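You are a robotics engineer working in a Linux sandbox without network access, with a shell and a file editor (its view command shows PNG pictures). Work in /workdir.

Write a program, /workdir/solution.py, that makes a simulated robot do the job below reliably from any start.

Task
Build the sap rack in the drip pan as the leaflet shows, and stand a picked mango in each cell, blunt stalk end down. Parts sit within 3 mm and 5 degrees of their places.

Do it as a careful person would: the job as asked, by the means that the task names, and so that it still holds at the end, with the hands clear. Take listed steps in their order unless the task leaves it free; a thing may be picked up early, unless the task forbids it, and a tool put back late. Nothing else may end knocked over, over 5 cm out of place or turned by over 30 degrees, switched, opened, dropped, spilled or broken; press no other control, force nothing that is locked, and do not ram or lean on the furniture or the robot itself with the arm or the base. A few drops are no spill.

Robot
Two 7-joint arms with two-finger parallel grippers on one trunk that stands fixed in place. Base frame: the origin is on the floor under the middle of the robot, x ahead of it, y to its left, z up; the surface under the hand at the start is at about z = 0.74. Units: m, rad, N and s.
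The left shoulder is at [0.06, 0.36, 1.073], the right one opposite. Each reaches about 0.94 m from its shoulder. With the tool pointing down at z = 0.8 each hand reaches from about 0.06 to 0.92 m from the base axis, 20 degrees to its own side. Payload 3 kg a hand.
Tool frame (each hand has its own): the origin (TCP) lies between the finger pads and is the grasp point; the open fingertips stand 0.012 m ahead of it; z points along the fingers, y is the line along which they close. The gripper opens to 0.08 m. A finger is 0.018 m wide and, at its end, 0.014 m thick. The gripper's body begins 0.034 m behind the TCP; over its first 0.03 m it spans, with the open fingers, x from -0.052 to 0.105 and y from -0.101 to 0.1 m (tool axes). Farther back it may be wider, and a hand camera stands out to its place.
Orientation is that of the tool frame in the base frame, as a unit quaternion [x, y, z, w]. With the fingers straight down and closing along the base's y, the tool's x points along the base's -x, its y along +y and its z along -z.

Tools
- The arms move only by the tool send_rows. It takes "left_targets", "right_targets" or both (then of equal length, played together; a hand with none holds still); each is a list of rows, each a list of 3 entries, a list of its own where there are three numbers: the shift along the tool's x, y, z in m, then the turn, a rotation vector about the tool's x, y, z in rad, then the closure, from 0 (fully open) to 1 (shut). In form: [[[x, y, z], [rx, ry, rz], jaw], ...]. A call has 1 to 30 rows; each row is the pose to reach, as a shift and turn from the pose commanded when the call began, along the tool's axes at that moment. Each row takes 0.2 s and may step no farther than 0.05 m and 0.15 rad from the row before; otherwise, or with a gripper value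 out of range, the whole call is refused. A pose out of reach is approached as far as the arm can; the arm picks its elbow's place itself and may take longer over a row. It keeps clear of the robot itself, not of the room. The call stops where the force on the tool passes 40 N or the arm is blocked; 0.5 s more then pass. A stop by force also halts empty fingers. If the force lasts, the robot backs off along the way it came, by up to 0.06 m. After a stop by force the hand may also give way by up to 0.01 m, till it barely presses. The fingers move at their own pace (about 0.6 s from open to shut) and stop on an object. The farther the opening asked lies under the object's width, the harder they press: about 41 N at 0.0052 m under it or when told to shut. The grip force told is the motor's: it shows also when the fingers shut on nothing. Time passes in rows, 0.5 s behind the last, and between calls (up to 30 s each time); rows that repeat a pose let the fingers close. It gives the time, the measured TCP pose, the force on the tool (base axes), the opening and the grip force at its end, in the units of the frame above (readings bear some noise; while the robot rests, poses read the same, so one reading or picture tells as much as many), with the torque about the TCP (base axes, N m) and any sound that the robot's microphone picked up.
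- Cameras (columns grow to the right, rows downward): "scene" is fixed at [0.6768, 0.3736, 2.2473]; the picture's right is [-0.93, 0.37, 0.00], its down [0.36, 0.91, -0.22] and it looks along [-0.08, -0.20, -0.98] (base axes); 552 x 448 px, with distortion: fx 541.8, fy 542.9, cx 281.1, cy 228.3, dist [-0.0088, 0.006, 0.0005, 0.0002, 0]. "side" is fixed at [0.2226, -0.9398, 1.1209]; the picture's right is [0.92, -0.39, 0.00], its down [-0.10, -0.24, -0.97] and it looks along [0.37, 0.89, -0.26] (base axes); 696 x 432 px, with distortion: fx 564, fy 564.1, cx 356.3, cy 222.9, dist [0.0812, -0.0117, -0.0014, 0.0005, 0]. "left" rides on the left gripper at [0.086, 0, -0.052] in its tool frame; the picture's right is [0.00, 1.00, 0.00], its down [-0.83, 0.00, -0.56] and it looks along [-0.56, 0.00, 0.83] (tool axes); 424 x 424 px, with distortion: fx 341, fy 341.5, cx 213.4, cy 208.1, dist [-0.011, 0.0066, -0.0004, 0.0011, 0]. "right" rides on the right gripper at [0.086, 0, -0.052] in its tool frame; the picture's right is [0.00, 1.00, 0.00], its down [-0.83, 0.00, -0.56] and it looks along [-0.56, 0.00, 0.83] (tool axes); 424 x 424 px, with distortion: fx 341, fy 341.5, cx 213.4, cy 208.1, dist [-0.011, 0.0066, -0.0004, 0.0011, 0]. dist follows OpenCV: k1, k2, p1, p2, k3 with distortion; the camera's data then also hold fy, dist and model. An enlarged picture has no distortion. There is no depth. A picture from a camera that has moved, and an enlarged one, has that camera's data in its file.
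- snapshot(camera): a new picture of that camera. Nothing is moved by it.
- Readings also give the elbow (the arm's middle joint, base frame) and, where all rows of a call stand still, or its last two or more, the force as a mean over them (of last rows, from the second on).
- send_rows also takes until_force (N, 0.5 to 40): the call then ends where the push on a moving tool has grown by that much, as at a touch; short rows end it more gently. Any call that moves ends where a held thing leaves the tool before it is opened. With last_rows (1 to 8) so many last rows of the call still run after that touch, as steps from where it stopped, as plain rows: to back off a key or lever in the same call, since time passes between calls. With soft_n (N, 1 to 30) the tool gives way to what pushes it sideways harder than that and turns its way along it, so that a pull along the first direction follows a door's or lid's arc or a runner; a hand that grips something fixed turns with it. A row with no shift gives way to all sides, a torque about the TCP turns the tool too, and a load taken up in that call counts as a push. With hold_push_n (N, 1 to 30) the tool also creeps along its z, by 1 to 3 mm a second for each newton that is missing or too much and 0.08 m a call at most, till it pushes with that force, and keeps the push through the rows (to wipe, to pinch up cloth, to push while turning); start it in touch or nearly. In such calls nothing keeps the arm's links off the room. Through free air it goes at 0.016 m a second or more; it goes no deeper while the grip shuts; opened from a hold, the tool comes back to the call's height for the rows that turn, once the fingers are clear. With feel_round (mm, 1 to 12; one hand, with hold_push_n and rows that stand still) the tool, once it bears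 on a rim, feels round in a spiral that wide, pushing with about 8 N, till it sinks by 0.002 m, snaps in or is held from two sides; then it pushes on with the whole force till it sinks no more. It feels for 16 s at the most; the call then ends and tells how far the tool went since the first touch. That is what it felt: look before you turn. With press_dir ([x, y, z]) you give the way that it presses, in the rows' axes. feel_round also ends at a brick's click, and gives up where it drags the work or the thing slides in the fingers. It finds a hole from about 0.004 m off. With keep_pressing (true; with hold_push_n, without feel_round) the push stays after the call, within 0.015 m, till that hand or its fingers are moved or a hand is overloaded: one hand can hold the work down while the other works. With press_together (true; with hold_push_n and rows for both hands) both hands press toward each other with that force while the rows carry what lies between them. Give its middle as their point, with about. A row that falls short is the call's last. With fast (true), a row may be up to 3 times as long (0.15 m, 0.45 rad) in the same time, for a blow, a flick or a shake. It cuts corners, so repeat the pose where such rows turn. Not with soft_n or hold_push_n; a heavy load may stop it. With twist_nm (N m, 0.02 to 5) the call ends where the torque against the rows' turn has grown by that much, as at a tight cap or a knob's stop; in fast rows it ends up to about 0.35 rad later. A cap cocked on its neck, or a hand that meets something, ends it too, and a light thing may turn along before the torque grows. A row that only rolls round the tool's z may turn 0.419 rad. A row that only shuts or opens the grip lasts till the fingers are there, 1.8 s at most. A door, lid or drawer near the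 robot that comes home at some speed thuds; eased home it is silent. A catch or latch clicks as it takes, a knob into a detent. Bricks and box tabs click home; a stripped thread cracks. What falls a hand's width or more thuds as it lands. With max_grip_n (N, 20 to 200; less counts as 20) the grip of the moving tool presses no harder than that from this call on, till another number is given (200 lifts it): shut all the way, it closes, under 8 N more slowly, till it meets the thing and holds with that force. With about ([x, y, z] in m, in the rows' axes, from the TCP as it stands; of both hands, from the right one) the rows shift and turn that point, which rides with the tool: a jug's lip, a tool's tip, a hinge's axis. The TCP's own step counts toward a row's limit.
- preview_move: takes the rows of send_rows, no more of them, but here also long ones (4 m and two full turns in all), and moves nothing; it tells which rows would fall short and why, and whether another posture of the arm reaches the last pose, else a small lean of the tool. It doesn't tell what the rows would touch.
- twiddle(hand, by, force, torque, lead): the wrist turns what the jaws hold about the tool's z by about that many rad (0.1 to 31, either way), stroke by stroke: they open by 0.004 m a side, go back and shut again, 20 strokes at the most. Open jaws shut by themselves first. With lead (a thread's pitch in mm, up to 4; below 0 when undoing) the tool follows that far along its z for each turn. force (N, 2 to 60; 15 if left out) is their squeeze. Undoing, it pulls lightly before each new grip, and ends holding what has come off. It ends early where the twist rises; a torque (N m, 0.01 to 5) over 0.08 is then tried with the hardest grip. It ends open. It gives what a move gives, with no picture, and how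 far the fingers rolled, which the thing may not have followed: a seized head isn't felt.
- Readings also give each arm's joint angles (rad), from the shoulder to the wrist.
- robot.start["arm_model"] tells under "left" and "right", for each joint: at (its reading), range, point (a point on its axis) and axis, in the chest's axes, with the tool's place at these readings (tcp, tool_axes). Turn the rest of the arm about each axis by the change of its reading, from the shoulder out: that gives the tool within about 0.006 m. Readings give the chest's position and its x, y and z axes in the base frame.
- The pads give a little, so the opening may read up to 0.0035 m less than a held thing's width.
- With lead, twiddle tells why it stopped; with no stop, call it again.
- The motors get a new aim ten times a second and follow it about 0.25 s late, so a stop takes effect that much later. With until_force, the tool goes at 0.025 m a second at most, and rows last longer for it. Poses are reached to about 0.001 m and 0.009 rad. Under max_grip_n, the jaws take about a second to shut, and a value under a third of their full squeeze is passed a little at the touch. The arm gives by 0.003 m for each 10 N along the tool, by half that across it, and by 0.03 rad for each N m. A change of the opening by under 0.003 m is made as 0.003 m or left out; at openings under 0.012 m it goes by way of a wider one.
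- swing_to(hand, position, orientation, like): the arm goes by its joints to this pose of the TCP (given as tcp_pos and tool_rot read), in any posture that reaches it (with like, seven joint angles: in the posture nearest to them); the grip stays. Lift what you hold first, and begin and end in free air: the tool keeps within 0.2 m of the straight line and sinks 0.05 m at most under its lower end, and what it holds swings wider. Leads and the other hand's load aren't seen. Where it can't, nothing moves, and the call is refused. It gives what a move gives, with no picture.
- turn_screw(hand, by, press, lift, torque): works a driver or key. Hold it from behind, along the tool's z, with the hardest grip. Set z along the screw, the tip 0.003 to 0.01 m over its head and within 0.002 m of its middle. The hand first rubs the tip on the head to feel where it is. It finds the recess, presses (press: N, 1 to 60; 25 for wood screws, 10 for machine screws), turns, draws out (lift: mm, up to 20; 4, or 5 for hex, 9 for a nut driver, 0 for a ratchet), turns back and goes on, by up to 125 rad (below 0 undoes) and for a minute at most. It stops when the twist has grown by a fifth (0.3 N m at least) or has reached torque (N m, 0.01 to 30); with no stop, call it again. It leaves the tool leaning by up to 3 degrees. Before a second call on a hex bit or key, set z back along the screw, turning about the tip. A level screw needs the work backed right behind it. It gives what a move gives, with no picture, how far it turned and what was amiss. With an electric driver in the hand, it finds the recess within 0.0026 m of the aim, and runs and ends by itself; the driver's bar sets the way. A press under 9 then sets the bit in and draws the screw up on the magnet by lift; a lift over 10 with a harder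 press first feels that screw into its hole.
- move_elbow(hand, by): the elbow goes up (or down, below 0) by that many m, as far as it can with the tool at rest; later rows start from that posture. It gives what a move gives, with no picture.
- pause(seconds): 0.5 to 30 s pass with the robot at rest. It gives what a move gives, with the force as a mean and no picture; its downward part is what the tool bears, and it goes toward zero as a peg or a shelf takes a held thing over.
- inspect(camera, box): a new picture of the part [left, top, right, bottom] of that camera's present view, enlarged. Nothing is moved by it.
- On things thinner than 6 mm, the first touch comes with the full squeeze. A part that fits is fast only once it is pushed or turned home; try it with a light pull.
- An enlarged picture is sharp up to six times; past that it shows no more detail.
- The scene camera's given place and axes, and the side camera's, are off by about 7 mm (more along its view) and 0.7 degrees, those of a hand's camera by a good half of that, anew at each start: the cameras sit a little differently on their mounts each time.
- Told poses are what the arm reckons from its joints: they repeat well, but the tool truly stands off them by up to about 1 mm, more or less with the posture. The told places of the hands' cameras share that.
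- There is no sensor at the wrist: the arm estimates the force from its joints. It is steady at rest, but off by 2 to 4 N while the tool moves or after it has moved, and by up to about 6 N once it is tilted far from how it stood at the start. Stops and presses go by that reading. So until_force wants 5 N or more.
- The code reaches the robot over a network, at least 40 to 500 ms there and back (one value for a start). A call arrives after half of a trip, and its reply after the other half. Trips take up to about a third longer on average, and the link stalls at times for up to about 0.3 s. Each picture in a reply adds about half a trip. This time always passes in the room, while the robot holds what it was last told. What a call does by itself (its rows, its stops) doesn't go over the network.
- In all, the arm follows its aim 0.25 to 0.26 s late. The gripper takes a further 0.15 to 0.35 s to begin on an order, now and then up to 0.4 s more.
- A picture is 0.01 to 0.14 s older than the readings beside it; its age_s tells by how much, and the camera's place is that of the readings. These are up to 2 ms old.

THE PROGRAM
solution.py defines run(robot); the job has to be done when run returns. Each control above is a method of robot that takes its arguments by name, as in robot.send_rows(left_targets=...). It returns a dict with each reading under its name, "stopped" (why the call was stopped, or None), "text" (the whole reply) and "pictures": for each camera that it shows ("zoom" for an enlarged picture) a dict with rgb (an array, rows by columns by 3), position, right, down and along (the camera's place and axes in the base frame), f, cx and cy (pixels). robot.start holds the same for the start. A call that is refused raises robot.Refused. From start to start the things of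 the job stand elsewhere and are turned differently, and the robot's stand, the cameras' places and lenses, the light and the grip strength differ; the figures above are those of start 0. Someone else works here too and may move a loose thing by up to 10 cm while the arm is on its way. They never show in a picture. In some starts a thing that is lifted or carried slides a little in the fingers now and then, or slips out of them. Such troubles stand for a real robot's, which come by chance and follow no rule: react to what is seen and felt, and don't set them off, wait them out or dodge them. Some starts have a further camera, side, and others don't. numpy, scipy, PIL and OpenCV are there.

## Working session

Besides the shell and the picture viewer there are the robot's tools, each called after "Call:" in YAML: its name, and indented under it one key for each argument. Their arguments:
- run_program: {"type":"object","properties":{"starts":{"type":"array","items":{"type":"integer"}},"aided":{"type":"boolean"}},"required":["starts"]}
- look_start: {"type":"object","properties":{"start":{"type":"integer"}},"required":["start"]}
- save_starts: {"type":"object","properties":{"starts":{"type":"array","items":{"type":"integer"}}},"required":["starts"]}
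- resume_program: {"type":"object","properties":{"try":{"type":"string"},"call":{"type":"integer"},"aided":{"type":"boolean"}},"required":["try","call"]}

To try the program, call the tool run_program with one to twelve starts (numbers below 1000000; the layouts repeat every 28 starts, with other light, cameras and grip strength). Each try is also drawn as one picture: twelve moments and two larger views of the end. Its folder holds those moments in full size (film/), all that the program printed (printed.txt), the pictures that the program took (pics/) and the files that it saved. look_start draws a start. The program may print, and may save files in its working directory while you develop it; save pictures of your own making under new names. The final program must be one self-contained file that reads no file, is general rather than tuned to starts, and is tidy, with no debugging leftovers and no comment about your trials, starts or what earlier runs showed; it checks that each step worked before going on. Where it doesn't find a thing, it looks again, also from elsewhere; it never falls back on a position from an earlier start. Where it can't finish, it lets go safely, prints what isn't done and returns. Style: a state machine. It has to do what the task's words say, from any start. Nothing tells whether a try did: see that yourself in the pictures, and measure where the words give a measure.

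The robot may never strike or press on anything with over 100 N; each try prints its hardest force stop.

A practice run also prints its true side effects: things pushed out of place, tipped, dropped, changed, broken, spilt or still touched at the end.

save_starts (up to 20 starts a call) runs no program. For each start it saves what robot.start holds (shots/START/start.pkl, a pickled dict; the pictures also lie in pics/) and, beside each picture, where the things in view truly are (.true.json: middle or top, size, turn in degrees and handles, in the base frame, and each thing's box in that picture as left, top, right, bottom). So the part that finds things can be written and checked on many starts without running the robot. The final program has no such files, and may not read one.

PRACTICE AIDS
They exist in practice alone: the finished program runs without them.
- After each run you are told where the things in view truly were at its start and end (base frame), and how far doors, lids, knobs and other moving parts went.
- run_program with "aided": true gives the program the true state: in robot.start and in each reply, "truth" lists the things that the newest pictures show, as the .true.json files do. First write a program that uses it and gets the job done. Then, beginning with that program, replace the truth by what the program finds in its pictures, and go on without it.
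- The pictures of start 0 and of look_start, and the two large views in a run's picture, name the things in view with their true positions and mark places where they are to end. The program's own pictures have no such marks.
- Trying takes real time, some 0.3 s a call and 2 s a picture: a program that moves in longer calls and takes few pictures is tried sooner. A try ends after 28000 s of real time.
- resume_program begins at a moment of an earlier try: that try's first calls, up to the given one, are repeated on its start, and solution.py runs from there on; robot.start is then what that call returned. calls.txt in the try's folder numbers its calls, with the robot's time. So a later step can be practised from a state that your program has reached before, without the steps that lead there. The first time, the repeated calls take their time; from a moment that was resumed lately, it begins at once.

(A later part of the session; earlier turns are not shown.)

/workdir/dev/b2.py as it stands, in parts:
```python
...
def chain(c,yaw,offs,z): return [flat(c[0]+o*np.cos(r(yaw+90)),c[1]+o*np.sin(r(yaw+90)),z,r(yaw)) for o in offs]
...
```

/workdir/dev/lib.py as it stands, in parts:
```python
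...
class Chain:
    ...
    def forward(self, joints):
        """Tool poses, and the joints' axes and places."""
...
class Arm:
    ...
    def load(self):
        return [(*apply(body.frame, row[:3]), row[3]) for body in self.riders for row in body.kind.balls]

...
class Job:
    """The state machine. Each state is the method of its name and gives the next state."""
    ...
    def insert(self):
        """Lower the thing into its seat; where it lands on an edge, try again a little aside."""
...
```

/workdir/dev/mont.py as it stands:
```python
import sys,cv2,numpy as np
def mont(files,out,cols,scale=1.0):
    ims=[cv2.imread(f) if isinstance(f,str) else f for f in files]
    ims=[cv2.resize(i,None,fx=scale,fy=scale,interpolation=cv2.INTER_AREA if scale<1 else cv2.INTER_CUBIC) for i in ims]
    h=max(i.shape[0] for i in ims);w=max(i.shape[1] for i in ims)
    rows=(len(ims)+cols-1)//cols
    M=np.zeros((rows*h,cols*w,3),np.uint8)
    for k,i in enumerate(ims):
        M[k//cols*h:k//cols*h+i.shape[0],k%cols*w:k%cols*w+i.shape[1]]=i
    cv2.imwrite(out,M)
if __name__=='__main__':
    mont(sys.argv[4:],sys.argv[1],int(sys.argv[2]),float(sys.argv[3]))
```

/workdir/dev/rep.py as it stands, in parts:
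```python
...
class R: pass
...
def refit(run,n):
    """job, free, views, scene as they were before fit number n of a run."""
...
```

Call:
run_program:
  starts: [6,8,9,10,11,12,13,15,16,17,18,19]
  aided: true

```text
start 6: the program ran to its end; ended at 929 s after 602 calls; force stops 0; side effects: sap mango on the floor; sap mango is still touched; picture: runs/024_start6/film.png
truly, at the start (base frame, m): drip pan middle [0.63, 0.054, 0.753], turned 157.0 degrees; end plate middle [0.663, -0.258, 0.795], turned 1.0 degrees; end plate middle [0.664, -0.3, 0.795], turned 1.0 degrees; cell divider middle [0.659, -0.132, 0.766], turned 1.0 degrees; cell divider middle [0.66, -0.174, 0.766], turned 1.0 degrees; cell divider middle [0.662, -0.216, 0.766], turned 1.0 degrees; bearer rod middle [0.724, 0.407, 0.761], turned -72.0 degrees; side rail middle [0.804, 0.433, 0.766], turned -72.0 degrees; bearer rod middle [0.764, 0.42, 0.761], turned -72.0 degrees; side rail middle [0.844, 0.447, 0.766], turned -72.0 degrees; picked mango middle [0.808, -0.169, 0.763], turned -8.0 degrees; picked mango middle [0.853, -0.261, 0.763], turned 4.0 degrees; picked mango middle [0.811, -0.378, 0.763], turned -24.0 degrees; picked mango middle [0.885, 0.062, 0.763], turned -94.0 degrees; plate stand middle [0.662, -0.216, 0.75], turned -89.0 degrees; leaflet middle [1.031, -0.005, 0.873], turned -90.0 degrees
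truly, at the end (base frame, m): drip pan middle [0.63, 0.054, 0.753], turned 157.0 degrees; end plate middle [0.757, -0.001, 0.792], turned 67.0 degrees; end plate middle [0.503, 0.107, 0.792], turned 67.0 degrees; cell divider middle [0.567, 0.08, 0.821], turned 67.0 degrees; cell divider middle [0.694, 0.026, 0.821], turned 67.0 degrees; cell divider middle [0.63, 0.054, 0.821], turned 67.0 degrees; bearer rod middle [0.625, 0.036, 0.784], turned -23.0 degrees; side rail middle [0.644, 0.085, 0.821], turned -23.0 degrees; bearer rod middle [0.637, 0.069, 0.784], turned -23.0 degrees; side rail middle [0.617, 0.022, 0.821], turned -23.0 degrees; picked mango middle [0.725, 0.022, 0.838], turned -52.0 degrees; picked mango middle [0.288, -0.579, 1.172], turned 174.0 degrees; picked mango middle [0.662, 0.038, 0.839], turned -175.0 degrees; picked mango middle [0.932, 0.369, 0.027], turned -161.0 degrees
insert: the drip pan is not where it was
approach: the mango is not where it was
carry: the drip pan is not where it was
carry: swing_to was refused: it found no way there; nothing moved
carry: swing_to was refused: it found no way there; nothing moved

start 8: the program ran to its end; ended at 507 s after 353 calls; force stops 0; side effects: none; picture: runs/024_start8/film.png
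truly, at the start (base frame, m): drip pan middle [0.66, 0.108, 0.753], turned -82.0 degrees; end plate middle [0.542, -0.276, 0.795], turned -32.0 degrees; end plate middle [0.52, -0.311, 0.795], turned -32.0 degrees; cell divider middle [0.609, -0.169, 0.766], turned -32.0 degrees; cell divider middle [0.587, -0.204, 0.766], turned -32.0 degrees; cell divider middle [0.565, -0.24, 0.766], turned -32.0 degrees; bearer rod middle [0.629, 0.499, 0.761], turned -108.0 degrees; side rail middle [0.709, 0.473, 0.766], turned -108.0 degrees; bearer rod middle [0.669, 0.486, 0.761], turned -108.0 degrees; side rail middle [0.749, 0.46, 0.766], turned -108.0 degrees; picked mango middle [0.795, -0.14, 0.763], turned 6.0 degrees; picked mango middle [0.766, -0.218, 0.763], turned 0.0 degrees; picked mango middle [0.854, -0.326, 0.763], turned -32.0 degrees; picked mango middle [0.83, 0.033, 0.763], turned -109.0 degrees; plate stand middle [0.565, -0.24, 0.75], turned -122.0 degrees; rail rest middle [0.689, 0.479, 0.751], turned -108.0 degrees
truly, at the end (base frame, m): drip pan middle [0.66, 0.108, 0.753], turned -82.0 degrees; end plate middle [0.641, 0.245, 0.792], turned 8.0 degrees; end plate middle [0.679, -0.028, 0.792], turned 8.0 degrees; cell divider middle [0.609, -0.169, 0.766], turned -32.0 degrees; cell divider middle [0.587, -0.204, 0.766], turned -32.0 degrees; cell divider middle [0.565, -0.24, 0.766], turned -32.0 degrees; bearer rod middle [0.676, 0.112, 0.784], turned -82.0 degrees; side rail middle [0.708, 0.471, 0.766], turned -108.0 degrees; bearer rod middle [0.643, 0.106, 0.784], turned -82.0 degrees; side rail middle [0.694, 0.114, 0.821], turned -82.0 degrees; picked mango middle [0.795, -0.14, 0.763], turned 6.0 degrees; picked mango middle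 [0.766, -0.218, 0.763], turned 0.0 degrees; picked mango middle [0.854, -0.326, 0.763], turned -32.0 degrees; picked mango middle [0.423, 0.029, 0.763], turned 42.0 degrees
grasp: a thing has left the fingers
choose: a side rail is missing
choose: a side rail is missing
choose: a side rail is missing
choose: a side rail is missing

start 9: the program ran to its end; ended at 981 s after 562 calls; force stops 0; side effects: none; picture: runs/024_start9/film.png
truly, at the start (base frame, m): drip pan middle [0.521, 0.115, 0.753], turned 129.0 degrees; end plate middle [0.576, -0.269, 0.795], turned -1.0 degrees; end plate middle [0.575, -0.311, 0.795], turned -1.0 degrees; cell divider middle [0.578, -0.143, 0.766], turned -1.0 degrees; cell divider middle [0.578, -0.185, 0.766], turned -1.0 degrees; cell divider middle [0.577, -0.227, 0.766], turned -1.0 degrees; bearer rod middle [0.728, 0.347, 0.761], turned -85.0 degrees; side rail middle [0.812, 0.355, 0.766], turned -85.0 degrees; bearer rod middle [0.769, 0.351, 0.761], turned -85.0 degrees; side rail middle [0.854, 0.359, 0.766], turned -85.0 degrees; picked mango middle [0.852, -0.102, 0.763], turned -3.0 degrees; picked mango middle [0.819, -0.206, 0.763], turned -8.0 degrees; picked mango middle [0.829, -0.333, 0.763], turned 17.0 degrees; picked mango middle [0.859, 0.09, 0.763], turned -68.0 degrees; rail rest middle [0.791, 0.353, 0.751], turned -85.0 degrees; plate stand middle [0.577, -0.227, 0.75], turned -91.0 degrees
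truly, at the end (base frame, m): drip pan middle [0.521, 0.115, 0.753], turned 129.0 degrees; end plate middle [0.434, 0.222, 0.792], turned 39.0 degrees; end plate middle [0.607, 0.007, 0.792], turned 39.0 degrees; cell divider middle [0.563, 0.061, 0.822], turned 39.0 degrees; cell divider middle [0.476, 0.169, 0.822], turned 39.0 degrees; cell divider middle [0.52, 0.115, 0.822], turned 39.0 degrees; bearer rod middle [0.534, 0.126, 0.784], turned -51.0 degrees; side rail middle [0.547, 0.137, 0.822], turned -51.0 degrees; bearer rod middle [0.506, 0.104, 0.784], turned -51.0 degrees; side rail middle [0.493, 0.093, 0.821], turned -51.0 degrees; picked mango middle [0.59, 0.037, 0.841], turned -129.0 degrees; picked mango middle [0.544, 0.098, 0.839], turned -84.0 degrees; picked mango middle [0.495, 0.148, 0.839], turned -37.0 degrees; picked mango middle [0.461, 0.197, 0.839], turned -129.0 degrees
approach: the mango is not where it was

start 10: the program ran to its end; ended at 1107 s after 664 calls; force stops 0; side effects: none; picture: runs/024_start10/film.png
truly, at the start (base frame, m): drip pan middle [0.51, 0.015, 0.753], turned -38.0 degrees; end plate middle [0.543, -0.372, 0.795], turned 12.0 degrees; end plate middle [0.552, -0.413, 0.795], turned 12.0 degrees; cell divider middle [0.517, -0.248, 0.766], turned 12.0 degrees; cell divider middle [0.525, -0.289, 0.766], turned 12.0 degrees; cell divider middle [0.534, -0.331, 0.766], turned 12.0 degrees; bearer rod middle [0.624, 0.33, 0.761], turned -72.0 degrees; side rail middle [0.704, 0.356, 0.766], turned -72.0 degrees; bearer rod middle [0.664, 0.343, 0.761], turned -72.0 degrees; side rail middle [0.744, 0.369, 0.766], turned -72.0 degrees; picked mango middle [0.714, -0.228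, 0.763], turned 16.0 degrees; picked mango middle [0.717, -0.325, 0.763], turned 1.0 degrees; picked mango middle [0.699, -0.465, 0.763], turned 23.0 degrees; picked mango middle [0.758, -0.02, 0.763], turned -52.0 degrees; plate stand middle [0.534, -0.331, 0.75], turned -78.0 degrees; rail rest middle [0.684, 0.349, 0.751], turned -72.0 degrees
truly, at the end (base frame, m): drip pan middle [0.51, 0.015, 0.753], turned -38.0 degrees; end plate middle [0.619, -0.071, 0.792], turned 52.0 degrees; end plate middle [0.402, 0.101, 0.792], turned 52.0 degrees; cell divider middle [0.457, 0.058, 0.822], turned 52.0 degrees; cell divider middle [0.565, -0.028, 0.822], turned 52.0 degrees; cell divider middle [0.511, 0.015, 0.822], turned 51.0 degrees; bearer rod middle [0.522, 0.029, 0.784], turned -38.0 degrees; side rail middle [0.532, 0.042, 0.821], turned -38.0 degrees; bearer rod middle [0.499, 0.001, 0.784], turned -38.0 degrees; side rail middle [0.489, -0.012, 0.822], turned -38.0 degrees; picked mango middle [0.429, 0.069, 0.837], turned 101.0 degrees; picked mango middle [0.487, 0.037, 0.838], turned 176.0 degrees; picked mango middle [0.542, -0.011, 0.839], turned 158.0 degrees; picked mango middle [0.594, -0.05, 0.841], turned 52.0 degrees
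carry: swing_to was refused: it found no way there; nothing moved
carry: a thing has left the fingers
carry: swing_to was refused: it found no way there; nothing moved
carry: a thing has left the fingers

start 11: the program ran to its end; ended at 711 s after 450 calls; force stops 0; side effects: none; picture: runs/024_start11/film.png
truly, at the start (base frame, m): drip pan middle [0.467, 0.12, 0.753], turned 162.0 degrees; end plate middle [0.479, -0.209, 0.795], turned 4.0 degrees; end plate middle [0.482, -0.251, 0.795], turned 4.0 degrees; cell divider middle [0.471, -0.083, 0.766], turned 4.0 degrees; cell divider middle [0.473, -0.125, 0.766], turned 4.0 degrees; cell divider middle [0.476, -0.167, 0.766], turned 4.0 degrees; bearer rod middle [0.542, 0.478, 0.761], turned -112.0 degrees; side rail middle [0.621, 0.446, 0.766], turned -112.0 degrees; bearer rod middle [0.581, 0.462, 0.761], turned -112.0 degrees; side rail middle [0.659, 0.43, 0.766], turned -112.0 degrees; picked mango middle [0.643, -0.076, 0.763], turned 3.0 degrees; picked mango middle [0.713, -0.182, 0.763], turned 26.0 degrees; picked mango middle [0.584, -0.357, 0.763], turned -13.0 degrees; picked mango middle [0.732, 0.159, 0.763], turned -108.0 degrees; rail rest middle [0.601, 0.454, 0.751], turned -112.0 degrees; plate stand middle [0.476, -0.167, 0.75], turned -86.0 degrees
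truly, at the end (base frame, m): drip pan middle [0.467, 0.12, 0.753], turned 162.0 degrees; end plate middle [0.599, 0.079, 0.792], turned 72.0 degrees; end plate middle [0.335, 0.162, 0.792], turned -108.0 degrees; cell divider middle [0.467, -0.083, 0.766], turned 4.0 degrees; cell divider middle [0.468, 0.121, 0.821], turned 72.0 degrees; cell divider middle [0.533, 0.1, 0.821], turned 72.0 degrees; bearer rod middle [0.462, 0.104, 0.784], turned -17.0 degrees; side rail middle [0.457, 0.088, 0.821], turned -18.0 degrees; bearer rod middle [0.472, 0.136, 0.784], turned -18.0 degrees; side rail middle [0.478, 0.153, 0.821], turned -18.0 degrees; picked mango middle [0.643, -0.076, 0.763], turned 3.0 degrees; picked mango middle [0.713, -0.182, 0.763], turned 26.0 degrees; picked mango middle [0.584, -0.357, 0.763], turned -13.0 degrees; picked mango middle [0.732, 0.159, 0.763], turned -108.0 degrees
grasp: a thing has left the fingers
choose: a cell divider is missing
choose: a cell divider is missing
choose: a cell divider is missing
choose: a cell divider is missing

start 12: the program ran to its end; ended at 958 s after 544 calls; force stops 0; side effects: none; picture: runs/024_start12/film.png
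truly, at the start (base frame, m): drip pan middle [0.593, 0.043, 0.753], turned -97.0 degrees; end plate middle [0.548, -0.332, 0.795], turned 31.0 degrees; end plate middle [0.569, -0.369, 0.795], turned 31.0 degrees; cell divider middle [0.484, -0.224, 0.766], turned 31.0 degrees; cell divider middle [0.505, -0.26, 0.766], turned 31.0 degrees; cell divider middle [0.526, -0.296, 0.766], turned 31.0 degrees; bearer rod middle [0.508, 0.451, 0.761], turned -100.0 degrees; side rail middle [0.591, 0.436, 0.766], turned -100.0 degrees; bearer rod middle [0.549, 0.444, 0.761], turned -100.0 degrees; side rail middle [0.632, 0.429, 0.766], turned -100.0 degrees; picked mango middle [0.774, -0.174, 0.763], turned -6.0 degrees; picked mango middle [0.79, -0.283, 0.763], turned 2.0 degrees; picked mango middle [0.706, -0.41, 0.763], turned -8.0 degrees; picked mango middle [0.754, -0.047, 0.763], turned -67.0 degrees; rail rest middle [0.57, 0.44, 0.751], turned -100.0 degrees; plate stand middle [0.526, -0.296, 0.75], turned -59.0 degrees
truly, at the end (base frame, m): drip pan middle [0.593, 0.043, 0.753], turned -97.0 degrees; end plate middle [0.576, -0.094, 0.792], turned -7.0 degrees; end plate middle [0.611, 0.18, 0.792], turned 173.0 degrees; cell divider middle [0.594, 0.044, 0.821], turned 173.0 degrees; cell divider middle [0.585, -0.025, 0.821], turned -8.0 degrees; cell divider middle [0.602, 0.112, 0.821], turned 173.0 degrees; bearer rod middle [0.611, 0.041, 0.784], turned -97.0 degrees; side rail middle [0.559, 0.048, 0.821], turned -97.0 degrees; bearer rod middle [0.576, 0.046, 0.784], turned -97.0 degrees; side rail middle [0.628, 0.039, 0.821], turned -97.0 degrees; picked mango middle [0.585, -0.06, 0.842], turned 151.0 degrees; picked mango middle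 [0.6, 0.078, 0.84], turned -65.0 degrees; picked mango middle [0.591, 0.01, 0.84], turned -24.0 degrees; picked mango middle [0.602, 0.148, 0.841], turned -11.0 degrees

start 13: the program ran to its end; ended at 896 s after 561 calls; force stops 0; side effects: sap mango is still touched; picture: runs/024_start13/film.png
truly, at the start (base frame, m): drip pan middle [0.493, 0.007, 0.753], turned 164.0 degrees; end plate middle [0.439, -0.285, 0.795], turned 24.0 degrees; end plate middle [0.457, -0.323, 0.795], turned 24.0 degrees; cell divider middle [0.388, -0.17, 0.766], turned 24.0 degrees; cell divider middle [0.405, -0.208, 0.766], turned 24.0 degrees; cell divider middle [0.422, -0.246, 0.766], turned 24.0 degrees; bearer rod middle [0.556, 0.293, 0.761], turned -94.0 degrees; side rail middle [0.641, 0.288, 0.766], turned -94.0 degrees; bearer rod middle [0.598, 0.291, 0.761], turned -94.0 degrees; side rail middle [0.683, 0.285, 0.766], turned -94.0 degrees; picked mango middle [0.611, -0.188, 0.763], turned -13.0 degrees; picked mango middle [0.608, -0.316, 0.763], turned 4.0 degrees; picked mango middle [0.701, -0.423, 0.763], turned 26.0 degrees; picked mango middle [0.733, -0.041, 0.763], turned -94.0 degrees; rail rest middle [0.62, 0.289, 0.751], turned -94.0 degrees; plate stand middle [0.422, -0.246, 0.75], turned -66.0 degrees
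truly, at the end (base frame, m): drip pan middle [0.493, 0.007, 0.753], turned 164.0 degrees; end plate middle [0.36, 0.043, 0.792], turned 74.0 degrees; end plate middle [0.626, -0.031, 0.792], turned 74.0 degrees; cell divider middle [0.56, -0.012, 0.821], turned 75.0 degrees; cell divider middle [0.494, 0.006, 0.821], turned 74.0 degrees; cell divider middle [0.427, 0.025, 0.821], turned 74.0 degrees; bearer rod middle [0.488, -0.011, 0.784], turned -16.0 degrees; side rail middle [0.484, -0.027, 0.821], turned -16.0 degrees; bearer rod middle [0.498, 0.022, 0.784], turned -16.0 degrees; side rail middle [0.503, 0.04, 0.821], turned -16.0 degrees; picked mango middle [0.292, -0.579, 1.167], turned 172.0 degrees; picked mango middle [0.593, -0.017, 0.841], turned -61.0 degrees; picked mango middle [0.701, -0.423, 0.763], turned 26.0 degrees; picked mango middle [0.508, -0.474, 0.763], turned -60.0 degrees
survey: the drip pan was not found
survey: the drip pan was not found
insert: the drip pan is not where it was
carry: swing_to was refused: it found no way there; nothing moved
carry: swing_to was refused: it found no way there; nothing moved

start 15: the program ran to its end; ended at 1009 s after 618 calls; force stops 0; side effects: none; picture: runs/024_start15/film.png
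truly, at the start (base frame, m): drip pan middle [0.57, 0.044, 0.753], turned 156.0 degrees; end plate middle [0.617, -0.297, 0.795], turned 25.0 degrees; end plate middle [0.635, -0.335, 0.795], turned 25.0 degrees; cell divider middle [0.564, -0.183, 0.766], turned 25.0 degrees; cell divider middle [0.582, -0.221, 0.766], turned 25.0 degrees; cell divider middle [0.6, -0.259, 0.766], turned 25.0 degrees; bearer rod middle [0.705, 0.336, 0.761], turned -75.0 degrees; side rail middle [0.787, 0.359, 0.766], turned -75.0 degrees; bearer rod middle [0.746, 0.347, 0.761], turned -75.0 degrees; side rail middle [0.827, 0.37, 0.766], turned -75.0 degrees; picked mango middle [0.8, -0.192, 0.763], turned -29.0 degrees; picked mango middle [0.82, -0.305, 0.763], turned 0.0 degrees; picked mango middle [0.883, -0.413, 0.763], turned 25.0 degrees; picked mango middle [0.831, 0.019, 0.763], turned -80.0 degrees; plate stand middle [0.6, -0.259, 0.75], turned -65.0 degrees
truly, at the end (base frame, m): drip pan middle [0.57, 0.044, 0.753], turned 156.0 degrees; end plate middle [0.444, 0.1, 0.792], turned 66.0 degrees; end plate middle [0.696, -0.012, 0.792], turned 66.0 degrees; cell divider middle [0.507, 0.072, 0.821], turned 66.0 degrees; cell divider middle [0.633, 0.016, 0.822], turned 66.0 degrees; cell divider middle [0.57, 0.044, 0.822], turned 66.0 degrees; bearer rod middle [0.565, 0.027, 0.784], turned -24.0 degrees; side rail middle [0.584, 0.076, 0.821], turned -24.0 degrees; bearer rod middle [0.578, 0.06, 0.784], turned -24.0 degrees; side rail middle [0.556, 0.012, 0.821], turned -24.0 degrees; picked mango middle [0.471, 0.082, 0.841], turned 21.0 degrees; picked mango middle [0.662, 0.012, 0.838], turned -51.0 degrees; picked mango middle [0.603, 0.026,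 0.839], turned 166.0 degrees; picked mango middle [0.541, 0.048, 0.839], turned 122.0 degrees
insert: the left hand did not get to its goal: None
approach: the mango is not where it was

start 16: the program ran to its end; ended at 242 s after 161 calls; force stops 0; side effects: none; picture: runs/024_start16/film.png
truly, at the start (base frame, m): drip pan middle [0.545, 0.026, 0.753], turned -81.0 degrees; end plate middle [0.558, -0.349, 0.795], turned -7.0 degrees; end plate middle [0.553, -0.391, 0.795], turned -7.0 degrees; cell divider middle [0.574, -0.224, 0.766], turned -7.0 degrees; cell divider middle [0.569, -0.266, 0.766], turned -7.0 degrees; cell divider middle [0.563, -0.307, 0.766], turned -7.0 degrees; bearer rod middle [0.641, 0.365, 0.761], turned -97.0 degrees; side rail middle [0.725, 0.355, 0.766], turned -97.0 degrees; bearer rod middle [0.683, 0.36, 0.761], turned -97.0 degrees; side rail middle [0.767, 0.351, 0.766], turned -97.0 degrees; picked mango middle [0.731, -0.149, 0.763], turned -15.0 degrees; picked mango middle [0.724, -0.274, 0.763], turned -8.0 degrees; picked mango middle [0.806, -0.386, 0.763], turned -31.0 degrees; picked mango middle [0.727, -0.004, 0.763], turned -92.0 degrees; rail rest middle [0.704, 0.358, 0.751], turned -97.0 degrees; plate stand middle [0.563, -0.307, 0.75], turned -97.0 degrees
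truly, at the end (base frame, m): drip pan middle [0.545, 0.026, 0.753], turned -81.0 degrees; end plate middle [0.558, -0.349, 0.795], turned -8.0 degrees; end plate middle [0.523, 0.162, 0.792], turned 9.0 degrees; cell divider middle [0.574, -0.224, 0.766], turned -7.0 degrees; cell divider middle [0.569, -0.266, 0.766], turned -7.0 degrees; cell divider middle [0.563, -0.307, 0.766], turned -7.0 degrees; bearer rod middle [0.641, 0.365, 0.761], turned -97.0 degrees; side rail middle [0.725, 0.355, 0.766], turned -97.0 degrees; bearer rod middle [0.683, 0.36, 0.761], turned -97.0 degrees; side rail middle [0.767, 0.351, 0.766], turned -97.0 degrees; picked mango middle [0.731, -0.149, 0.763], turned -15.0 degrees; picked mango middle [0.724, -0.274, 0.763], turned -8.0 degrees; picked mango middle [0.806, -0.386, 0.763], turned -31.0 degrees; picked mango middle [0.727, -0.004, 0.763], turned -92.0 degrees
grasp: a thing has left the fingers
choose: a end plate is missing
choose: a end plate is missing
choose: a end plate is missing
choose: a end plate is missing

start 17: the program ran to its end; ended at 931 s after 559 calls; force stops 0; side effects: none; picture: runs/024_start17/film.png
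truly, at the start (base frame, m): drip pan middle [0.539, 0.119, 0.753], turned -167.0 degrees; end plate middle [0.485, -0.179, 0.795], turned 20.0 degrees; end plate middle [0.499, -0.219, 0.795], turned 20.0 degrees; cell divider middle [0.442, -0.061, 0.766], turned 20.0 degrees; cell divider middle [0.456, -0.1, 0.766], turned 20.0 degrees; cell divider middle [0.471, -0.14, 0.766], turned 20.0 degrees; bearer rod middle [0.61, 0.48, 0.761], turned -110.0 degrees; side rail middle [0.689, 0.451, 0.766], turned -110.0 degrees; bearer rod middle [0.649, 0.466, 0.761], turned -110.0 degrees; side rail middle [0.729, 0.436, 0.766], turned -110.0 degrees; picked mango middle [0.643, -0.125, 0.763], turned 2.0 degrees; picked mango middle [0.818, -0.127, 0.763], turned 0.0 degrees; picked mango middle [0.7, -0.276, 0.763], turned 31.0 degrees; picked mango middle [0.774, -0.005, 0.763], turned -93.0 degrees; plate stand middle [0.471, -0.14, 0.75], turned -70.0 degrees; rail rest middle [0.669, 0.458, 0.751], turned -110.0 degrees
truly, at the end (base frame, m): drip pan middle [0.539, 0.119, 0.753], turned -167.0 degrees; end plate middle [0.674, 0.149, 0.792], turned 103.0 degrees; end plate middle [0.405, 0.088, 0.792], turned 103.0 degrees; cell divider middle [0.539, 0.119, 0.822], turned 103.0 degrees; cell divider middle [0.607, 0.134, 0.822], turned 103.0 degrees; cell divider middle [0.472, 0.104, 0.822], turned 103.0 degrees; bearer rod middle [0.536, 0.136, 0.784], turned 13.0 degrees; side rail middle [0.532, 0.152, 0.821], turned 13.0 degrees; bearer rod middle [0.543, 0.101, 0.784], turned 13.0 degrees; side rail middle [0.547, 0.085, 0.822], turned -167.0 degrees; picked mango middle [0.569, 0.125, 0.838], turned -9.0 degrees; picked mango middle [0.511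, 0.111, 0.838], turned -158.0 degrees; picked mango middle [0.438, 0.09, 0.841], turned 98.0 degrees; picked mango middle [0.645, 0.142, 0.838], turned -173.0 degrees

start 18: the program ran to its end; ended at 796 s after 557 calls; force stops 0; side effects: none; picture: runs/024_start18/film.png
truly, at the start (base frame, m): drip pan middle [0.552, 0.065, 0.753], turned -47.0 degrees; end plate middle [0.461, -0.318, 0.795], turned -17.0 degrees; end plate middle [0.449, -0.358, 0.795], turned -17.0 degrees; cell divider middle [0.498, -0.197, 0.766], turned -17.0 degrees; cell divider middle [0.485, -0.238, 0.766], turned -17.0 degrees; cell divider middle [0.473, -0.278, 0.766], turned -17.0 degrees; bearer rod middle [0.501, 0.406, 0.761], turned -76.0 degrees; side rail middle [0.583, 0.426, 0.766], turned -76.0 degrees; bearer rod middle [0.542, 0.416, 0.761], turned -76.0 degrees; side rail middle [0.624, 0.436, 0.766], turned -76.0 degrees; picked mango middle [0.705, -0.177, 0.763], turned 3.0 degrees; picked mango middle [0.661, -0.27, 0.763], turned -14.0 degrees; picked mango middle [0.828, -0.341, 0.763], turned 31.0 degrees; picked mango middle [0.764, 0.119, 0.763], turned -83.0 degrees; plate stand middle [0.473, -0.278, 0.75], turned -107.0 degrees; rail rest middle [0.562, 0.421, 0.751], turned -76.0 degrees
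truly, at the end (base frame, m): drip pan middle [0.552, 0.065, 0.753], turned -47.0 degrees; end plate middle [0.647, -0.035, 0.792], turned 43.0 degrees; end plate middle [0.457, 0.165, 0.792], turned 44.0 degrees; cell divider middle [0.504, 0.115, 0.822], turned 44.0 degrees; cell divider middle [0.6, 0.015, 0.822], turned 44.0 degrees; cell divider middle [0.552, 0.065, 0.822], turned 44.0 degrees; bearer rod middle [0.565, 0.077, 0.784], turned -47.0 degrees; side rail middle [0.577, 0.089, 0.821], turned -46.0 degrees; bearer rod middle [0.54, 0.052, 0.784], turned -47.0 degrees; side rail middle [0.527, 0.041, 0.822], turned -47.0 degrees; picked mango middle [0.481, 0.14, 0.838], turned -57.0 degrees; picked mango middle [0.625, -0.004, 0.841], turned -95.0 degrees; picked mango middle [0.579, 0.035, 0.839], turned 154.0 degrees; picked mango middle [0.525, 0.082, 0.839], turned 92.0 degrees
approach: the mango is not where it was

start 19: the program ran to its end; ended at 1214 s after 619 calls; force stops 0; side effects: none; picture: runs/024_start19/film.png
truly, at the start (base frame, m): drip pan middle [0.609, 0.08, 0.753], turned -100.0 degrees; end plate middle [0.639, -0.294, 0.795], turned -2.0 degrees; end plate middle [0.637, -0.336, 0.795], turned -2.0 degrees; cell divider middle [0.644, -0.168, 0.766], turned -2.0 degrees; cell divider middle [0.642, -0.21, 0.766], turned -2.0 degrees; cell divider middle [0.64, -0.252, 0.766], turned -2.0 degrees; bearer rod middle [0.694, 0.425, 0.761], turned -99.0 degrees; side rail middle [0.777, 0.412, 0.766], turned -99.0 degrees; bearer rod middle [0.735, 0.419, 0.761], turned -99.0 degrees; side rail middle [0.819, 0.405, 0.766], turned -99.0 degrees; picked mango middle [0.788, -0.101, 0.763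], turned -20.0 degrees; picked mango middle [0.814, -0.193, 0.763], turned 0.0 degrees; picked mango middle [0.933, -0.298, 0.763], turned 34.0 degrees; picked mango middle [0.758, 0.144, 0.763], turned -89.0 degrees; plate stand middle [0.64, -0.252, 0.75], turned -92.0 degrees; rail rest middle [0.757, 0.415, 0.751], turned -99.0 degrees
truly, at the end (base frame, m): drip pan middle [0.609, 0.08, 0.753], turned -100.0 degrees; end plate middle [0.633, 0.216, 0.792], turned 170.0 degrees; end plate middle [0.587, -0.056, 0.792], turned -9.0 degrees; cell divider middle [0.622, 0.148, 0.821], turned 171.0 degrees; cell divider middle [0.599, 0.012, 0.821], turned 170.0 degrees; cell divider middle [0.61, 0.08, 0.821], turned 170.0 degrees; bearer rod middle [0.627, 0.076, 0.784], turned -100.0 degrees; side rail middle [0.644, 0.074, 0.821], turned -100.0 degrees; bearer rod middle [0.593, 0.082, 0.784], turned -100.0 degrees; side rail middle [0.576, 0.086, 0.821], turned -100.0 degrees; picked mango middle [0.598, -0.025, 0.841], turned 142.0 degrees; picked mango middle [0.607, 0.046, 0.84], turned -40.0 degrees; picked mango middle [0.622, 0.114, 0.839], turned 180.0 degrees; picked mango middle [0.621, 0.181, 0.841], turned 31.0 degrees
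approach: the mango is not where it was
```

```bash
cd /workdir
python3 dev/rp.py 024 | sed 's/{f[0-9]* [a-z]* 0\.[0-9]* -\?[01],-\?[01],-\?[01],-\?[0-3],-\?[0-2],-\?[01]} //g' | cut -c1-1100; grep -h "NOTE lost" runs/024*/debug.txt
```

```text
024_start6 manNl(28,-13,un,az119) {f37 man 0.08 -0,0,0,0,1,4} {f38 man 0.31 1,1,-1,-0,0,3} pla0r !![88] the drip pan is not where it was!! pla0r manNr(-19,0,un,az34) !![133] the mango is not where it was!! pla1r rod1l rod0l rai1l !![295] the drip pan is not where it was!! rai1l rai0l div0r div1r div2r man0r(26,-15,un,az-135) L16 man1r(38,-15,un,az135) ref[542] !![542] swing_to was refused: it found no way there; nothing moved!! man1r(38,-15,un,az150) L2 man2r(38,-15,un,az135) ref[597] !![597] swing_to was refused: it found no way there; nothing moved!! T:t77 h133,t38 h114,t89 h120,t90 h59

024_start8 manNl(-2,0,un,az132) pla1l pla0r rod0l rod1l rai0l rai1l <[277] lost send_rows [708. 473. 807.] > !![277] a thing has left the fingers!! !![297] a side rail is missing!! !![315] a side rail is missing!! !![333] a side rail is missing!! !![351] a side rail is missing!! T:t6 h62,t6 h62,t6 h62,t6 h62

024_start9 manNl(-21,0,un,az-35) !![36] the mango is not where it was!! pla1r pla0r rod0l rod1l rai0l rai1l div2r div1r div0r man3l(48,-15,un,az-45) {f141 man 0.81 -0,1,-2,-4,0,0} L4 man2r(48,-15,un,az-45) {f148 man 0.90 0,0,-3,1,0,-1} L3 man1r(26,-15,un,az-135) L15 man0r(10,-15,un,az-90) L4 T:t89 h122,t77 h132,t83 h128,t92 h121

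024_start10 pla0r pla1r rod0l {f64 rod 0.39 -2,-0,-0,0,0,0} ~ins rod1l rai0l rai1l div0r div1r div2r man0r(5,-19,up,az-90) L2 man1r(48,-15,un,az135) L3 man2r(26,-15,un,az135) ref[477] !![477] swing_to was refused: it found no way there; nothing moved!! man2r(26,-15,un,az135) <[495] lost swing_to [ 443.   36. 1110.] thud> !![495] a thing has left the fingers!! man2l(38,-19,un,az-165) L2 man3r(26,-15,un,az135) ref[577] !![577] swing_to was refused: it found no way there; nothing moved!! man3r(26,-15,un,az120) <[595] lost swing_to [ 391.   80. 1110.] thud> !![595] a thing has left the fingers!! man3l(26,-15,un,az45) {f178 man 0.45 0,0,-3,1,-1,1} {f179 man 0.47 -1,0,-1,1,2,2} {f182 man 0.38 1,0,-3,1,3,-1} L23 T:t79 h135,t89 h121,t82 h128,t90 h122

024_start11 pla0r pla1r ~ins ~ins rod1l rod0l rai1l rai0l div0l <[300] lost send_rows [470. -85. 868.] > !![300] a thing has left the fingers!! div0r div1r !![394] a cell divider is missing!! !![412] a cell divider is missing!! !![430] a cell divider is missing!! !![448] a cell divider is missing!! T:t6 h62,t6 h62,t6 h62,t6 h62

024_start12 pla1r pla0r rod0l rod1l rai0l rai1l div2r div1r div0r man3l(5,-19,up,az90) L4 man2r(26,-15,un,az-45) L2 man1r(26,-15,un,az-45) {f138 man 0.84 1,0,-3,-2,1,1} L2 man0r(10,-15,un,az-75) L5 T:t92 h123,t88 h119,t88 h121,t90 h121

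024_start13 !![18] the drip pan was not found!! !![36] the drip pan was not found!! manNr(-20,0,un,az31) ~ins pla0r !![130] the drip pan is not where it was!! pla0r pla1l ~ins rod1l rod0l rai1l rai0l div0l div1l div2l man0r(10,-15,un,az-105) L16 man1r(48,-15,un,az135) ref[542] !![542] swing_to was refused: it found no way there; nothing moved!! man1r(48,-15,un,az150) ref[557] !![557] swing_to was refused: it found no way there; nothing moved!! T:t49 h125,t84 h125,t6 h62,t6 h62

024_start15 pla0r pla1r ref[91] rod1l ~ins ~ins !![162] the left hand did not get to its goal: None!! rod1l ~ins manNl(-21,0,un,az-39) !![203] the mango is not where it was!! rod0l rai1l rai0l div0r div1r div2r man0r(26,-15,un,az-135) {f180 man 0.71 1,-0,-3,1,-0,1} L17 man1r(48,-15,un,az135) {f188 man 0.68 2,0,-4,-2,0,0} L3 man2l(48,-15,un,az45) {f197 man 0.72 1,0,-3,0,1,0} {f200 man 0.49 3,0,-0,0,-0,0} L18 man3r(20,-15,up,az105) L6 T:t94 h123,t77 h133,t86 h123,t75 h134

024_start16 pla1r pla0r <[85] lost send_rows [ 558. -349.  917.] > !![85] a thing has left the fingers!! !![105] a end plate is missing!! !![123] a end plate is missing!! !![141] a end plate is missing!! !![159] a end plate is missing!! T:t6 h62,t6 h62,t6 h62,t6 h62

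024_start17 pla1l pla0r rod0l rod1l ~ins {f78 rod 0.19 -2,0,0,0,-0,0} rai0l rai1l div2l div1l div0r man3l(20,-19,up,az0) ~gra NOWATCH L0 man2l(26,-15,un,az-165) L2 man1r(26,-19,un,az-30) {f142 man 0.71 1,-0,-2,1,4,1} L2 man0r(20,-19,up,az-90) L3 T:t92 h122,t86 h126,t90 h122,t90 h121

024_start18 pla0r pla1r rod0l rod1l rai0l rai1l div0r ~ins div1r div2r man0r(10,-15,un,az-105) L7 man1r(48,-15,un,az135) L4 man2l(48,-15,un,az45) !![453] the mango is not where it was!! man2l(48,-15,un,az45) L15 man3l(20,-19,up,az0) {f158 man 0.81 3,0,-0,2,3,-1} L1 T:t90 h120,t82 h126,t83 h126,t77 h131

024_start19 manNr(-20,-16,up,az-93) !![38] the mango is not where it was!! manNl(0,-16,up,az119) pla1r pla0r rod0l ~ins rod1l rai0l rai1l div2r div1r div0r man3l(10,-15,un,az75) L7 man2r(48,-15,un,az-45) L3 man1r(26,-19,un,az-45) L2 man0r(10,-15,un,az-75) L6 T:t94 h125,t89 h119,t92 h123,t82 h127

[495] NOTE lost swing_to [ 443.   36. 1110.] thud
[595] NOTE lost swing_to [ 391.   80. 1110.] thud
[300] NOTE lost send_rows [470. -85. 868.] 
[85] NOTE lost send_rows [ 558. -349.  917.] 
[277] NOTE lost send_rows [708. 473. 807.] 
```

```bash
cd /workdir && python3 - <<'E'
import pickle,numpy as np
np.set_printoptions(precision=2,suppress=True,linewidth=200)
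for run,rng in (('024_start10',range(473,497)),('024_start6',list(range(540,548))+list(range(595,602)))):
    st,log=pickle.load(open(f'runs/{run}/log.pkl','rb'))
    for i in rng:
        c,k,r=log[i-1]
        if c=='inspect' or k.get('hand')=='left' or 'left_targets' in k: continue
        print(run[4:],i,c,r.get('time'),np.array(r['right_tcp_pos']),r['right_gripper_width'],r['right_grip_force'],np.array(r['right_joint angles']),'thud' if 'thud' in r['text'] else '')
E
grep -h "plan right mango seat [23]" runs/024_start10/debug.txt | cut -c1-150; grep -h "plan right mango seat [12]" runs/024_start{6,13}/debug.txt | cut -c1-150; grep -A3 "^\[476\]" runs/024_start10/debug.txt | cut -c1-200 | head
```

```text
start10 473 send_rows 756.6 [ 0.7  -0.33  0.89] 0.0505 8.3 [-0.35  0.49  0.28  2.11 -1.08  0.01 -2.3 ] 
start10 474 swing_to 760.4 [ 0.5  -0.33  1.19] 0.0505 8.3 [-0.16 -0.69  0.21  2.58  0.25  0.68 -3.34] 
start10 475 swing_to 763.8 [ 0.48 -0.22  0.9 ] 0.0505 8.7 [ 0.64  0.04 -0.38  2.52  0.38  0.73 -2.13] 
start10 476 swing_to 766.8 [ 0.49 -0.23  0.88] 0.0505 8.0 [ 1.84  0.73 -1.37  2.46  0.47  0.77 -0.86] 
start10 477 swing_to 772.2 [0.3  0.02 1.29] 0.0505 9.2 [ 1.52 -0.56 -0.12  2.33 -1.21  1.33  1.58] 
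start10 478 swing_to 775.2 [ 0.44 -0.34  1.21] 0.0505 8.5 [ 0.49 -0.66 -0.14  2.4  -0.66  1.38  0.48] 
start10 479 swing_to 777.8 [ 0.3  -0.58  1.18] 0.0505 8.7 [-0.53 -0.76 -0.15  2.46 -0.1   1.44 -0.63] 
start10 492 swing_to 799.8 [ 0.26 -0.58  1.3 ] 0.0505 8.6 [-0.53 -0.77 -0.17  2.15 -0.12  1.76 -0.68] 
start10 493 swing_to 802.5 [ 0.51 -0.41  1.04] 0.0505 8.5 [ 0.49 -0.17 -0.65  2.27  0.11  1.2  -0.28] 
start10 494 swing_to 805.2 [ 0.53 -0.22  0.89] 0.0502 8.5 [ 1.53  0.41 -1.15  2.4   0.28  0.63  0.15] 
start10 495 swing_to 808.2 [0.44 0.04 1.11] 0.0467 0.1 [ 2.61  1.03 -1.68  2.52  0.57  0.09  0.51] thud
start10 496 swing_to 811.0 [ 0.51 -0.24  0.86] 0.0467 0.0 [ 1.54  0.41 -1.16  2.51  0.3   0.53  0.16] 
start6 540 send_rows 831.1 [ 0.79 -0.37  0.89] 0.0498 13.5 [ 0.07  0.67 -0.18  1.73 -1.49  0.11 -1.4 ] 
start6 541 swing_to 833.5 [ 0.83 -0.18  0.98] 0.05 13.8 [ 0.4   0.66 -0.24  1.7  -0.38 -0.01 -1.44] 
start6 542 swing_to 836.1 [ 0.8  -0.06  1.03] 0.05 13.5 [ 0.76  0.65 -0.32  1.66  0.85 -0.12 -1.57] 
start6 543 swing_to 838.4 [ 0.68 -0.42  1.16] 0.0498 13.7 [ 0.16 -0.05 -0.28  2.06  0.36  0.66 -1.1 ] 
start6 544 swing_to 840.4 [ 0.3  -0.58  1.18] 0.05 13.4 [-0.54 -0.76 -0.15  2.46 -0.1   1.43 -0.64] 
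start6 595 send_rows 919.9 [ 0.84 -0.26  0.89] 0.0495 11.8 [ 0.06  0.79 -0.01  1.69 -0.55 -0.13 -2.67] 
start6 596 swing_to 921.1 [ 0.83 -0.26  0.95] 0.0495 12.1 [-0.04  0.67  0.11  1.73 -0.57 -0.03 -2.69] 
start6 597 swing_to 923.6 [ 0.8  -0.08  1.07] 0.0498 12.2 [ 0.53  0.57 -0.07  1.72  0.64 -0.23 -2.11] 
start6 598 swing_to 926.2 [ 0.68 -0.42  1.18] 0.0495 12.1 [ 0.08 -0.1  -0.19  2.09  0.25  0.6  -1.36] 
start6 599 swing_to 928.4 [ 0.3  -0.58  1.18] 0.0498 12.5 [-0.54 -0.76 -0.15  2.46 -0.1   1.43 -0.64] 
[456] plan right mango seat 2 cost 7.2 lean 26 x -15 camx 0.9 az 135 [ 2.27  1.02 -1.3   2.48  0.58 -0.19  0.64]
[489] plan right mango seat 2 cost 25.3 lean 26 x -15 camx 0.9 az 135 [ 2.27  1.02 -1.3   2.48  0.58 -0.19  0.65]
[556] plan right mango seat 3 cost 6.6 lean 26 x -15 camx 0.9 az 135 [ 2.45  1.11 -1.41  2.48  0.26 -0.02  1.03]
[589] plan right mango seat 3 cost 7.7 lean 26 x -15 camx 0.9 az 120 [ 2.46  1.14 -1.45  2.36  0.03  0.34  1.36]
[524] plan right mango seat 1 cost 5.8 lean 38 x -15 camx 0.8 az 135 [ 1.1   0.64 -0.39  1.64  1.97 -0.23 -1.62]
[554] plan right mango seat 1 cost 5.7 lean 38 x -15 camx 0.8 az 150 [ 0.89  0.54 -0.2   1.68  2.12 -0.06 -2.06]
[578] plan right mango seat 2 cost 8.4 lean 38 x -15 camx 0.8 az 135 [ 1.44  0.64 -0.64  1.78  2.   -0.21 -1.47]
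[522] plan right mango seat 1 cost 6.4 lean 48 x -15 camx 0.7 az 135 [ 1.23  0.28 -0.38  2.06  2.16 -0.26 -1.89]
[554] plan right mango seat 1 cost 5.8 lean 48 x -15 camx 0.7 az 150 [ 0.72  0.17  0.12  2.21  1.79 -0.12 -1.81]Traceback (most recent call last):
  File "<stdin>", line 6, in <module>
IndexError: list index out of range
```

```bash
cd /workdir && fs=""; for x in 6:133 9:36 15:203 18:453 19:38; do s=${x%:*}; c=${x#*:}; l=$(grep "^\[$c\] fit" runs/024_start$s/debug.txt | tail -1); echo "$s $l" | cut -c1-150; n=$(echo "$l" | sed 's/.*fit\([0-9]*\) .*/\1/'); fs="$fs runs/024_start$s/dbg/$(printf %03d $n).png"; done; python3 dev/mont.py /tmp/m.png 5 0.7 $fs
```

```text
6 [133] fit71 mango share 0.16 moved [3.86 0.11 0.02 0.   0.   1.75] at [ 852.78 -404.34  763.94] 141.1
9 [36] fit35 mango share 0.28 moved [-6.87 -0.81 -0.06  0.01 -0.17 11.54] at [863.25  80.76 762.82] 123.6
15 [203] fit100 mango share 0.36 moved [ 0.39  0.41 -0.08  0.   -0.09  4.7 ] at [829.3   22.03 763.62] 119.7
18 [453] fit136 mango share 0.12 moved [ 1.53 -1.69  0.01 -0.    0.01  1.24] at [767.98 123.7  763.68] -81.3
19 [38] fit35 mango share 0.21 moved [ 0.21 -0.98  0.    0.    0.    0.57] at [ 801.16 -107.41  763.52] 158.9
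```

View /tmp/m.png

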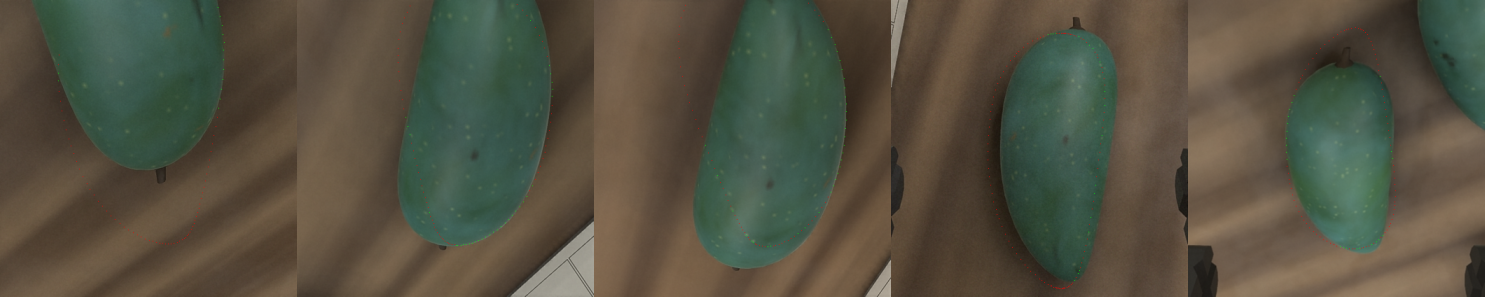

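```bash
cd /workdir && cat > /tmp/t.py <<'E'
import sys; sys.path.insert(0,'/workdir/dev')
from rep import *
cases=[('024_start10',476,[2.27,1.02,-1.3,2.48,0.58,-0.19,0.64]),('024_start10',576,[2.45,1.11,-1.41,2.48,0.26,-0.02,1.03]),('024_start6',542,[1.1,0.64,-0.39,1.64,1.97,-0.23,-1.62]),('024_start6',597,[1.44,0.64,-0.64,1.78,2.,-0.21,-1.47]),('024_start13',542,[1.23,0.28,-0.38,2.06,2.16,-0.26,-1.89]),('024_start13',557,[0.72,0.17,0.12,2.21,1.79,-0.12,-1.81])]
for run,c,q in cases:
    st,log=pickle.load(open(f'runs/{run}/log.pkl','rb'))
    r=R(); r.start=st; job=Job(r); arm=job.arms[0]
    q0=np.array(log[c-1][2]['right_joint angles']); q=np.array(q)
    T,ax,P=arm.chain.forward(np.linspace(q0,q,21))
    line=np.linspace(T[0,:3,3],T[-1,:3,3],200)
    dev=np.linalg.norm(T[:,None,:3,3]-line,axis=2).min(1).max()
    print(run,c,'from',q0,'dev %.2f sink %.3f'%(dev,min(T[0,2,3],T[-1,2,3])-T[:,2,3].min()),'elbow',P[-1,3],'wrist',P[-1,5],'tcp',T[-1,:3,3])
print(arm.chain.low,arm.chain.high,arm.shoulder)
print(job.arms[1].chain.forward(job.arms[1].rest[None])[2][0])
import glob
# all accepted swings: extreme q6, deviation between asked and reached
rows=[]
for f in sorted(glob.glob('runs/02[34]*/log.pkl')):
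    st,log=pickle.load(open(f,'rb'))
    for i,(c,k,r) in enumerate(log,1):
        if c=='swing_to':
            q=np.array(r[k['hand']+'_joint angles']); rows.append((abs(q-k['like']).max(),k['like'][5],f[5:16],i,k['hand'],np.array(k['like']),q))
print(len(rows))
for r in sorted(rows,key=lambda r:-r[0])[:8]: print('%.2f'%r[0],*r[2:])
for r in sorted(rows,key=lambda r:r[1])[:8]: print('%.2f'%r[0],*r[2:6])
E
python3 /tmp/t.py; grep -h REFUSED runs/024*/debug.txt | cut -c1-150
```

```text
024_start10 476 from [ 1.84  0.73 -1.37  2.46  0.47  0.77 -0.86] dev 0.04 sink 0.000 elbow [-0.06 -0.09  1.22] wrist [ 0.27 -0.04  1.02] tcp [0.48 0.04 0.99]
024_start10 576 from [ 1.81  0.73 -1.26  2.36  0.5   0.86 -0.84] dev 0.04 sink 0.000 elbow [-0.11 -0.11  1.2 ] wrist [ 0.24 -0.01  1.05] tcp [0.43 0.08 0.99]
024_start6 542 from [ 0.76  0.65 -0.32  1.66  0.85 -0.12 -1.57] dev 0.01 sink 0.000 elbow [ 0.2  -0.15  1.28] wrist [0.48 0.07 1.11] tcp [0.67 0.04 0.99]
024_start6 597 from [ 0.53  0.57 -0.07  1.72  0.64 -0.23 -2.11] dev 0.02 sink 0.000 elbow [ 0.14 -0.13  1.29] wrist [0.41 0.09 1.1 ] tcp [0.6  0.07 0.99]
024_start13 542 from [ 0.61  0.17  0.06  2.08  0.86 -0.14 -1.71] dev 0.02 sink 0.000 elbow [ 0.14 -0.22  1.36] wrist [0.38 0.02 1.16] tcp [ 0.53 -0.    0.99]
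024_start13 557 from [ 0.1  -0.29 -0.02  2.33  0.83  0.65 -1.21] dev 0.06 sink 0.000 elbow [ 0.15 -0.26  1.37] wrist [ 0.37 -0.02  1.15] tcp [ 0.53 -0.    0.99]
[-2.86 -1.73 -2.86  0.1  -2.86 -0.58 -3.65] [2.86 1.73 2.86 3.04 2.86 3.12 2.08] [ 0.06 -0.36  1.07]
[[ 0.06  0.36  1.07]
 [ 0.06  0.36  1.07]
 [-0.13  0.25  1.3 ]
 [-0.08  0.29  1.36]
 [ 0.23  0.53  1.39]
 [ 0.23  0.53  1.39]
 [ 0.3   0.58  1.28]]
2095
2.05 024_start10 477 right [ 2.86  1.49 -2.17  2.39  0.65  0.84  0.33] [ 1.52 -0.56 -0.12  2.33 -1.21  1.33  1.58]
1.96 024_start10 577 right [ 2.86  1.51 -2.14  2.28  0.58  0.96  0.48] [ 1.72 -0.43 -0.18  2.2  -1.2   1.49  1.67]
0.26 024_start10 575 right [ 0.8   0.05 -0.42  2.44  0.55  0.81 -2.24] [ 0.54  0.04 -0.16  2.44  0.53  0.81 -2.24]
0.24 023_start5/ 535 right [ 0.56  0.02  0.17  2.21 -0.    0.92 -0.95] [ 0.33  0.02  0.41  2.21 -0.01  0.92 -0.94]
0.20 023_start3/ 131 left [ 0.41  0.01  0.2   2.51 -0.    0.62  0.07] [ 0.21  0.01  0.4   2.51 -0.01  0.62  0.07]
0.20 024_start10 475 right [ 0.84  0.04 -0.58  2.52  0.39  0.73 -2.12] [ 0.64  0.04 -0.38  2.52  0.38  0.73 -2.13]
0.17 023_start7/ 413 right [ 0.52 -0.01  0.27  2.39  0.01  0.76 -1.24] [ 0.35 -0.01  0.44  2.39  0.01  0.76 -1.25]
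0.16 024_start9/ 94 right [0.09 0.06 0.01 2.3  0.   0.78 0.11] [ 0.25  0.06 -0.16  2.3   0.02  0.78  0.1 ]
0.10 024_start6/ 597 right [ 0.52  0.57 -0.05  1.7   0.74 -0.23 -2.22]
0.04 024_start13 542 right [ 0.65  0.17  0.02  2.07  0.9  -0.13 -1.74]
0.03 024_start6/ 542 right [ 0.76  0.65 -0.32  1.67  0.82 -0.12 -1.54]
0.15 024_start6/ 581 right [-0.06  0.81  0.15  1.69 -0.37 -0.11 -2.98]
0.02 024_start6/ 558 right [ 0.89  0.54 -0.2   1.68  2.12 -0.06 -2.06]
0.03 024_start10 560 right [-0.13  0.49  0.27  2.17 -0.35 -0.05 -3.07]
0.01 024_start6/ 596 right [-0.03  0.67  0.11  1.73 -0.56 -0.03 -2.7 ]
0.04 024_start15 506 right [ 1.57  0.51 -0.89  2.17  0.49 -0.01 -0.02]
[477] REFUSED swing_to swing_to was refused: it found no way there; nothing moved
[577] REFUSED swing_to swing_to was refused: it found no way there; nothing moved
[542] REFUSED swing_to swing_to was refused: it found no way there; nothing moved
[557] REFUSED swing_to swing_to was refused: it found no way there; nothing moved
[91] REFUSED swing_to swing_to was refused: it found no way there; nothing moved
[542] REFUSED swing_to swing_to was refused: it found no way there; nothing moved
[597] REFUSED swing_to swing_to was refused: it found no way there; nothing moved
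```

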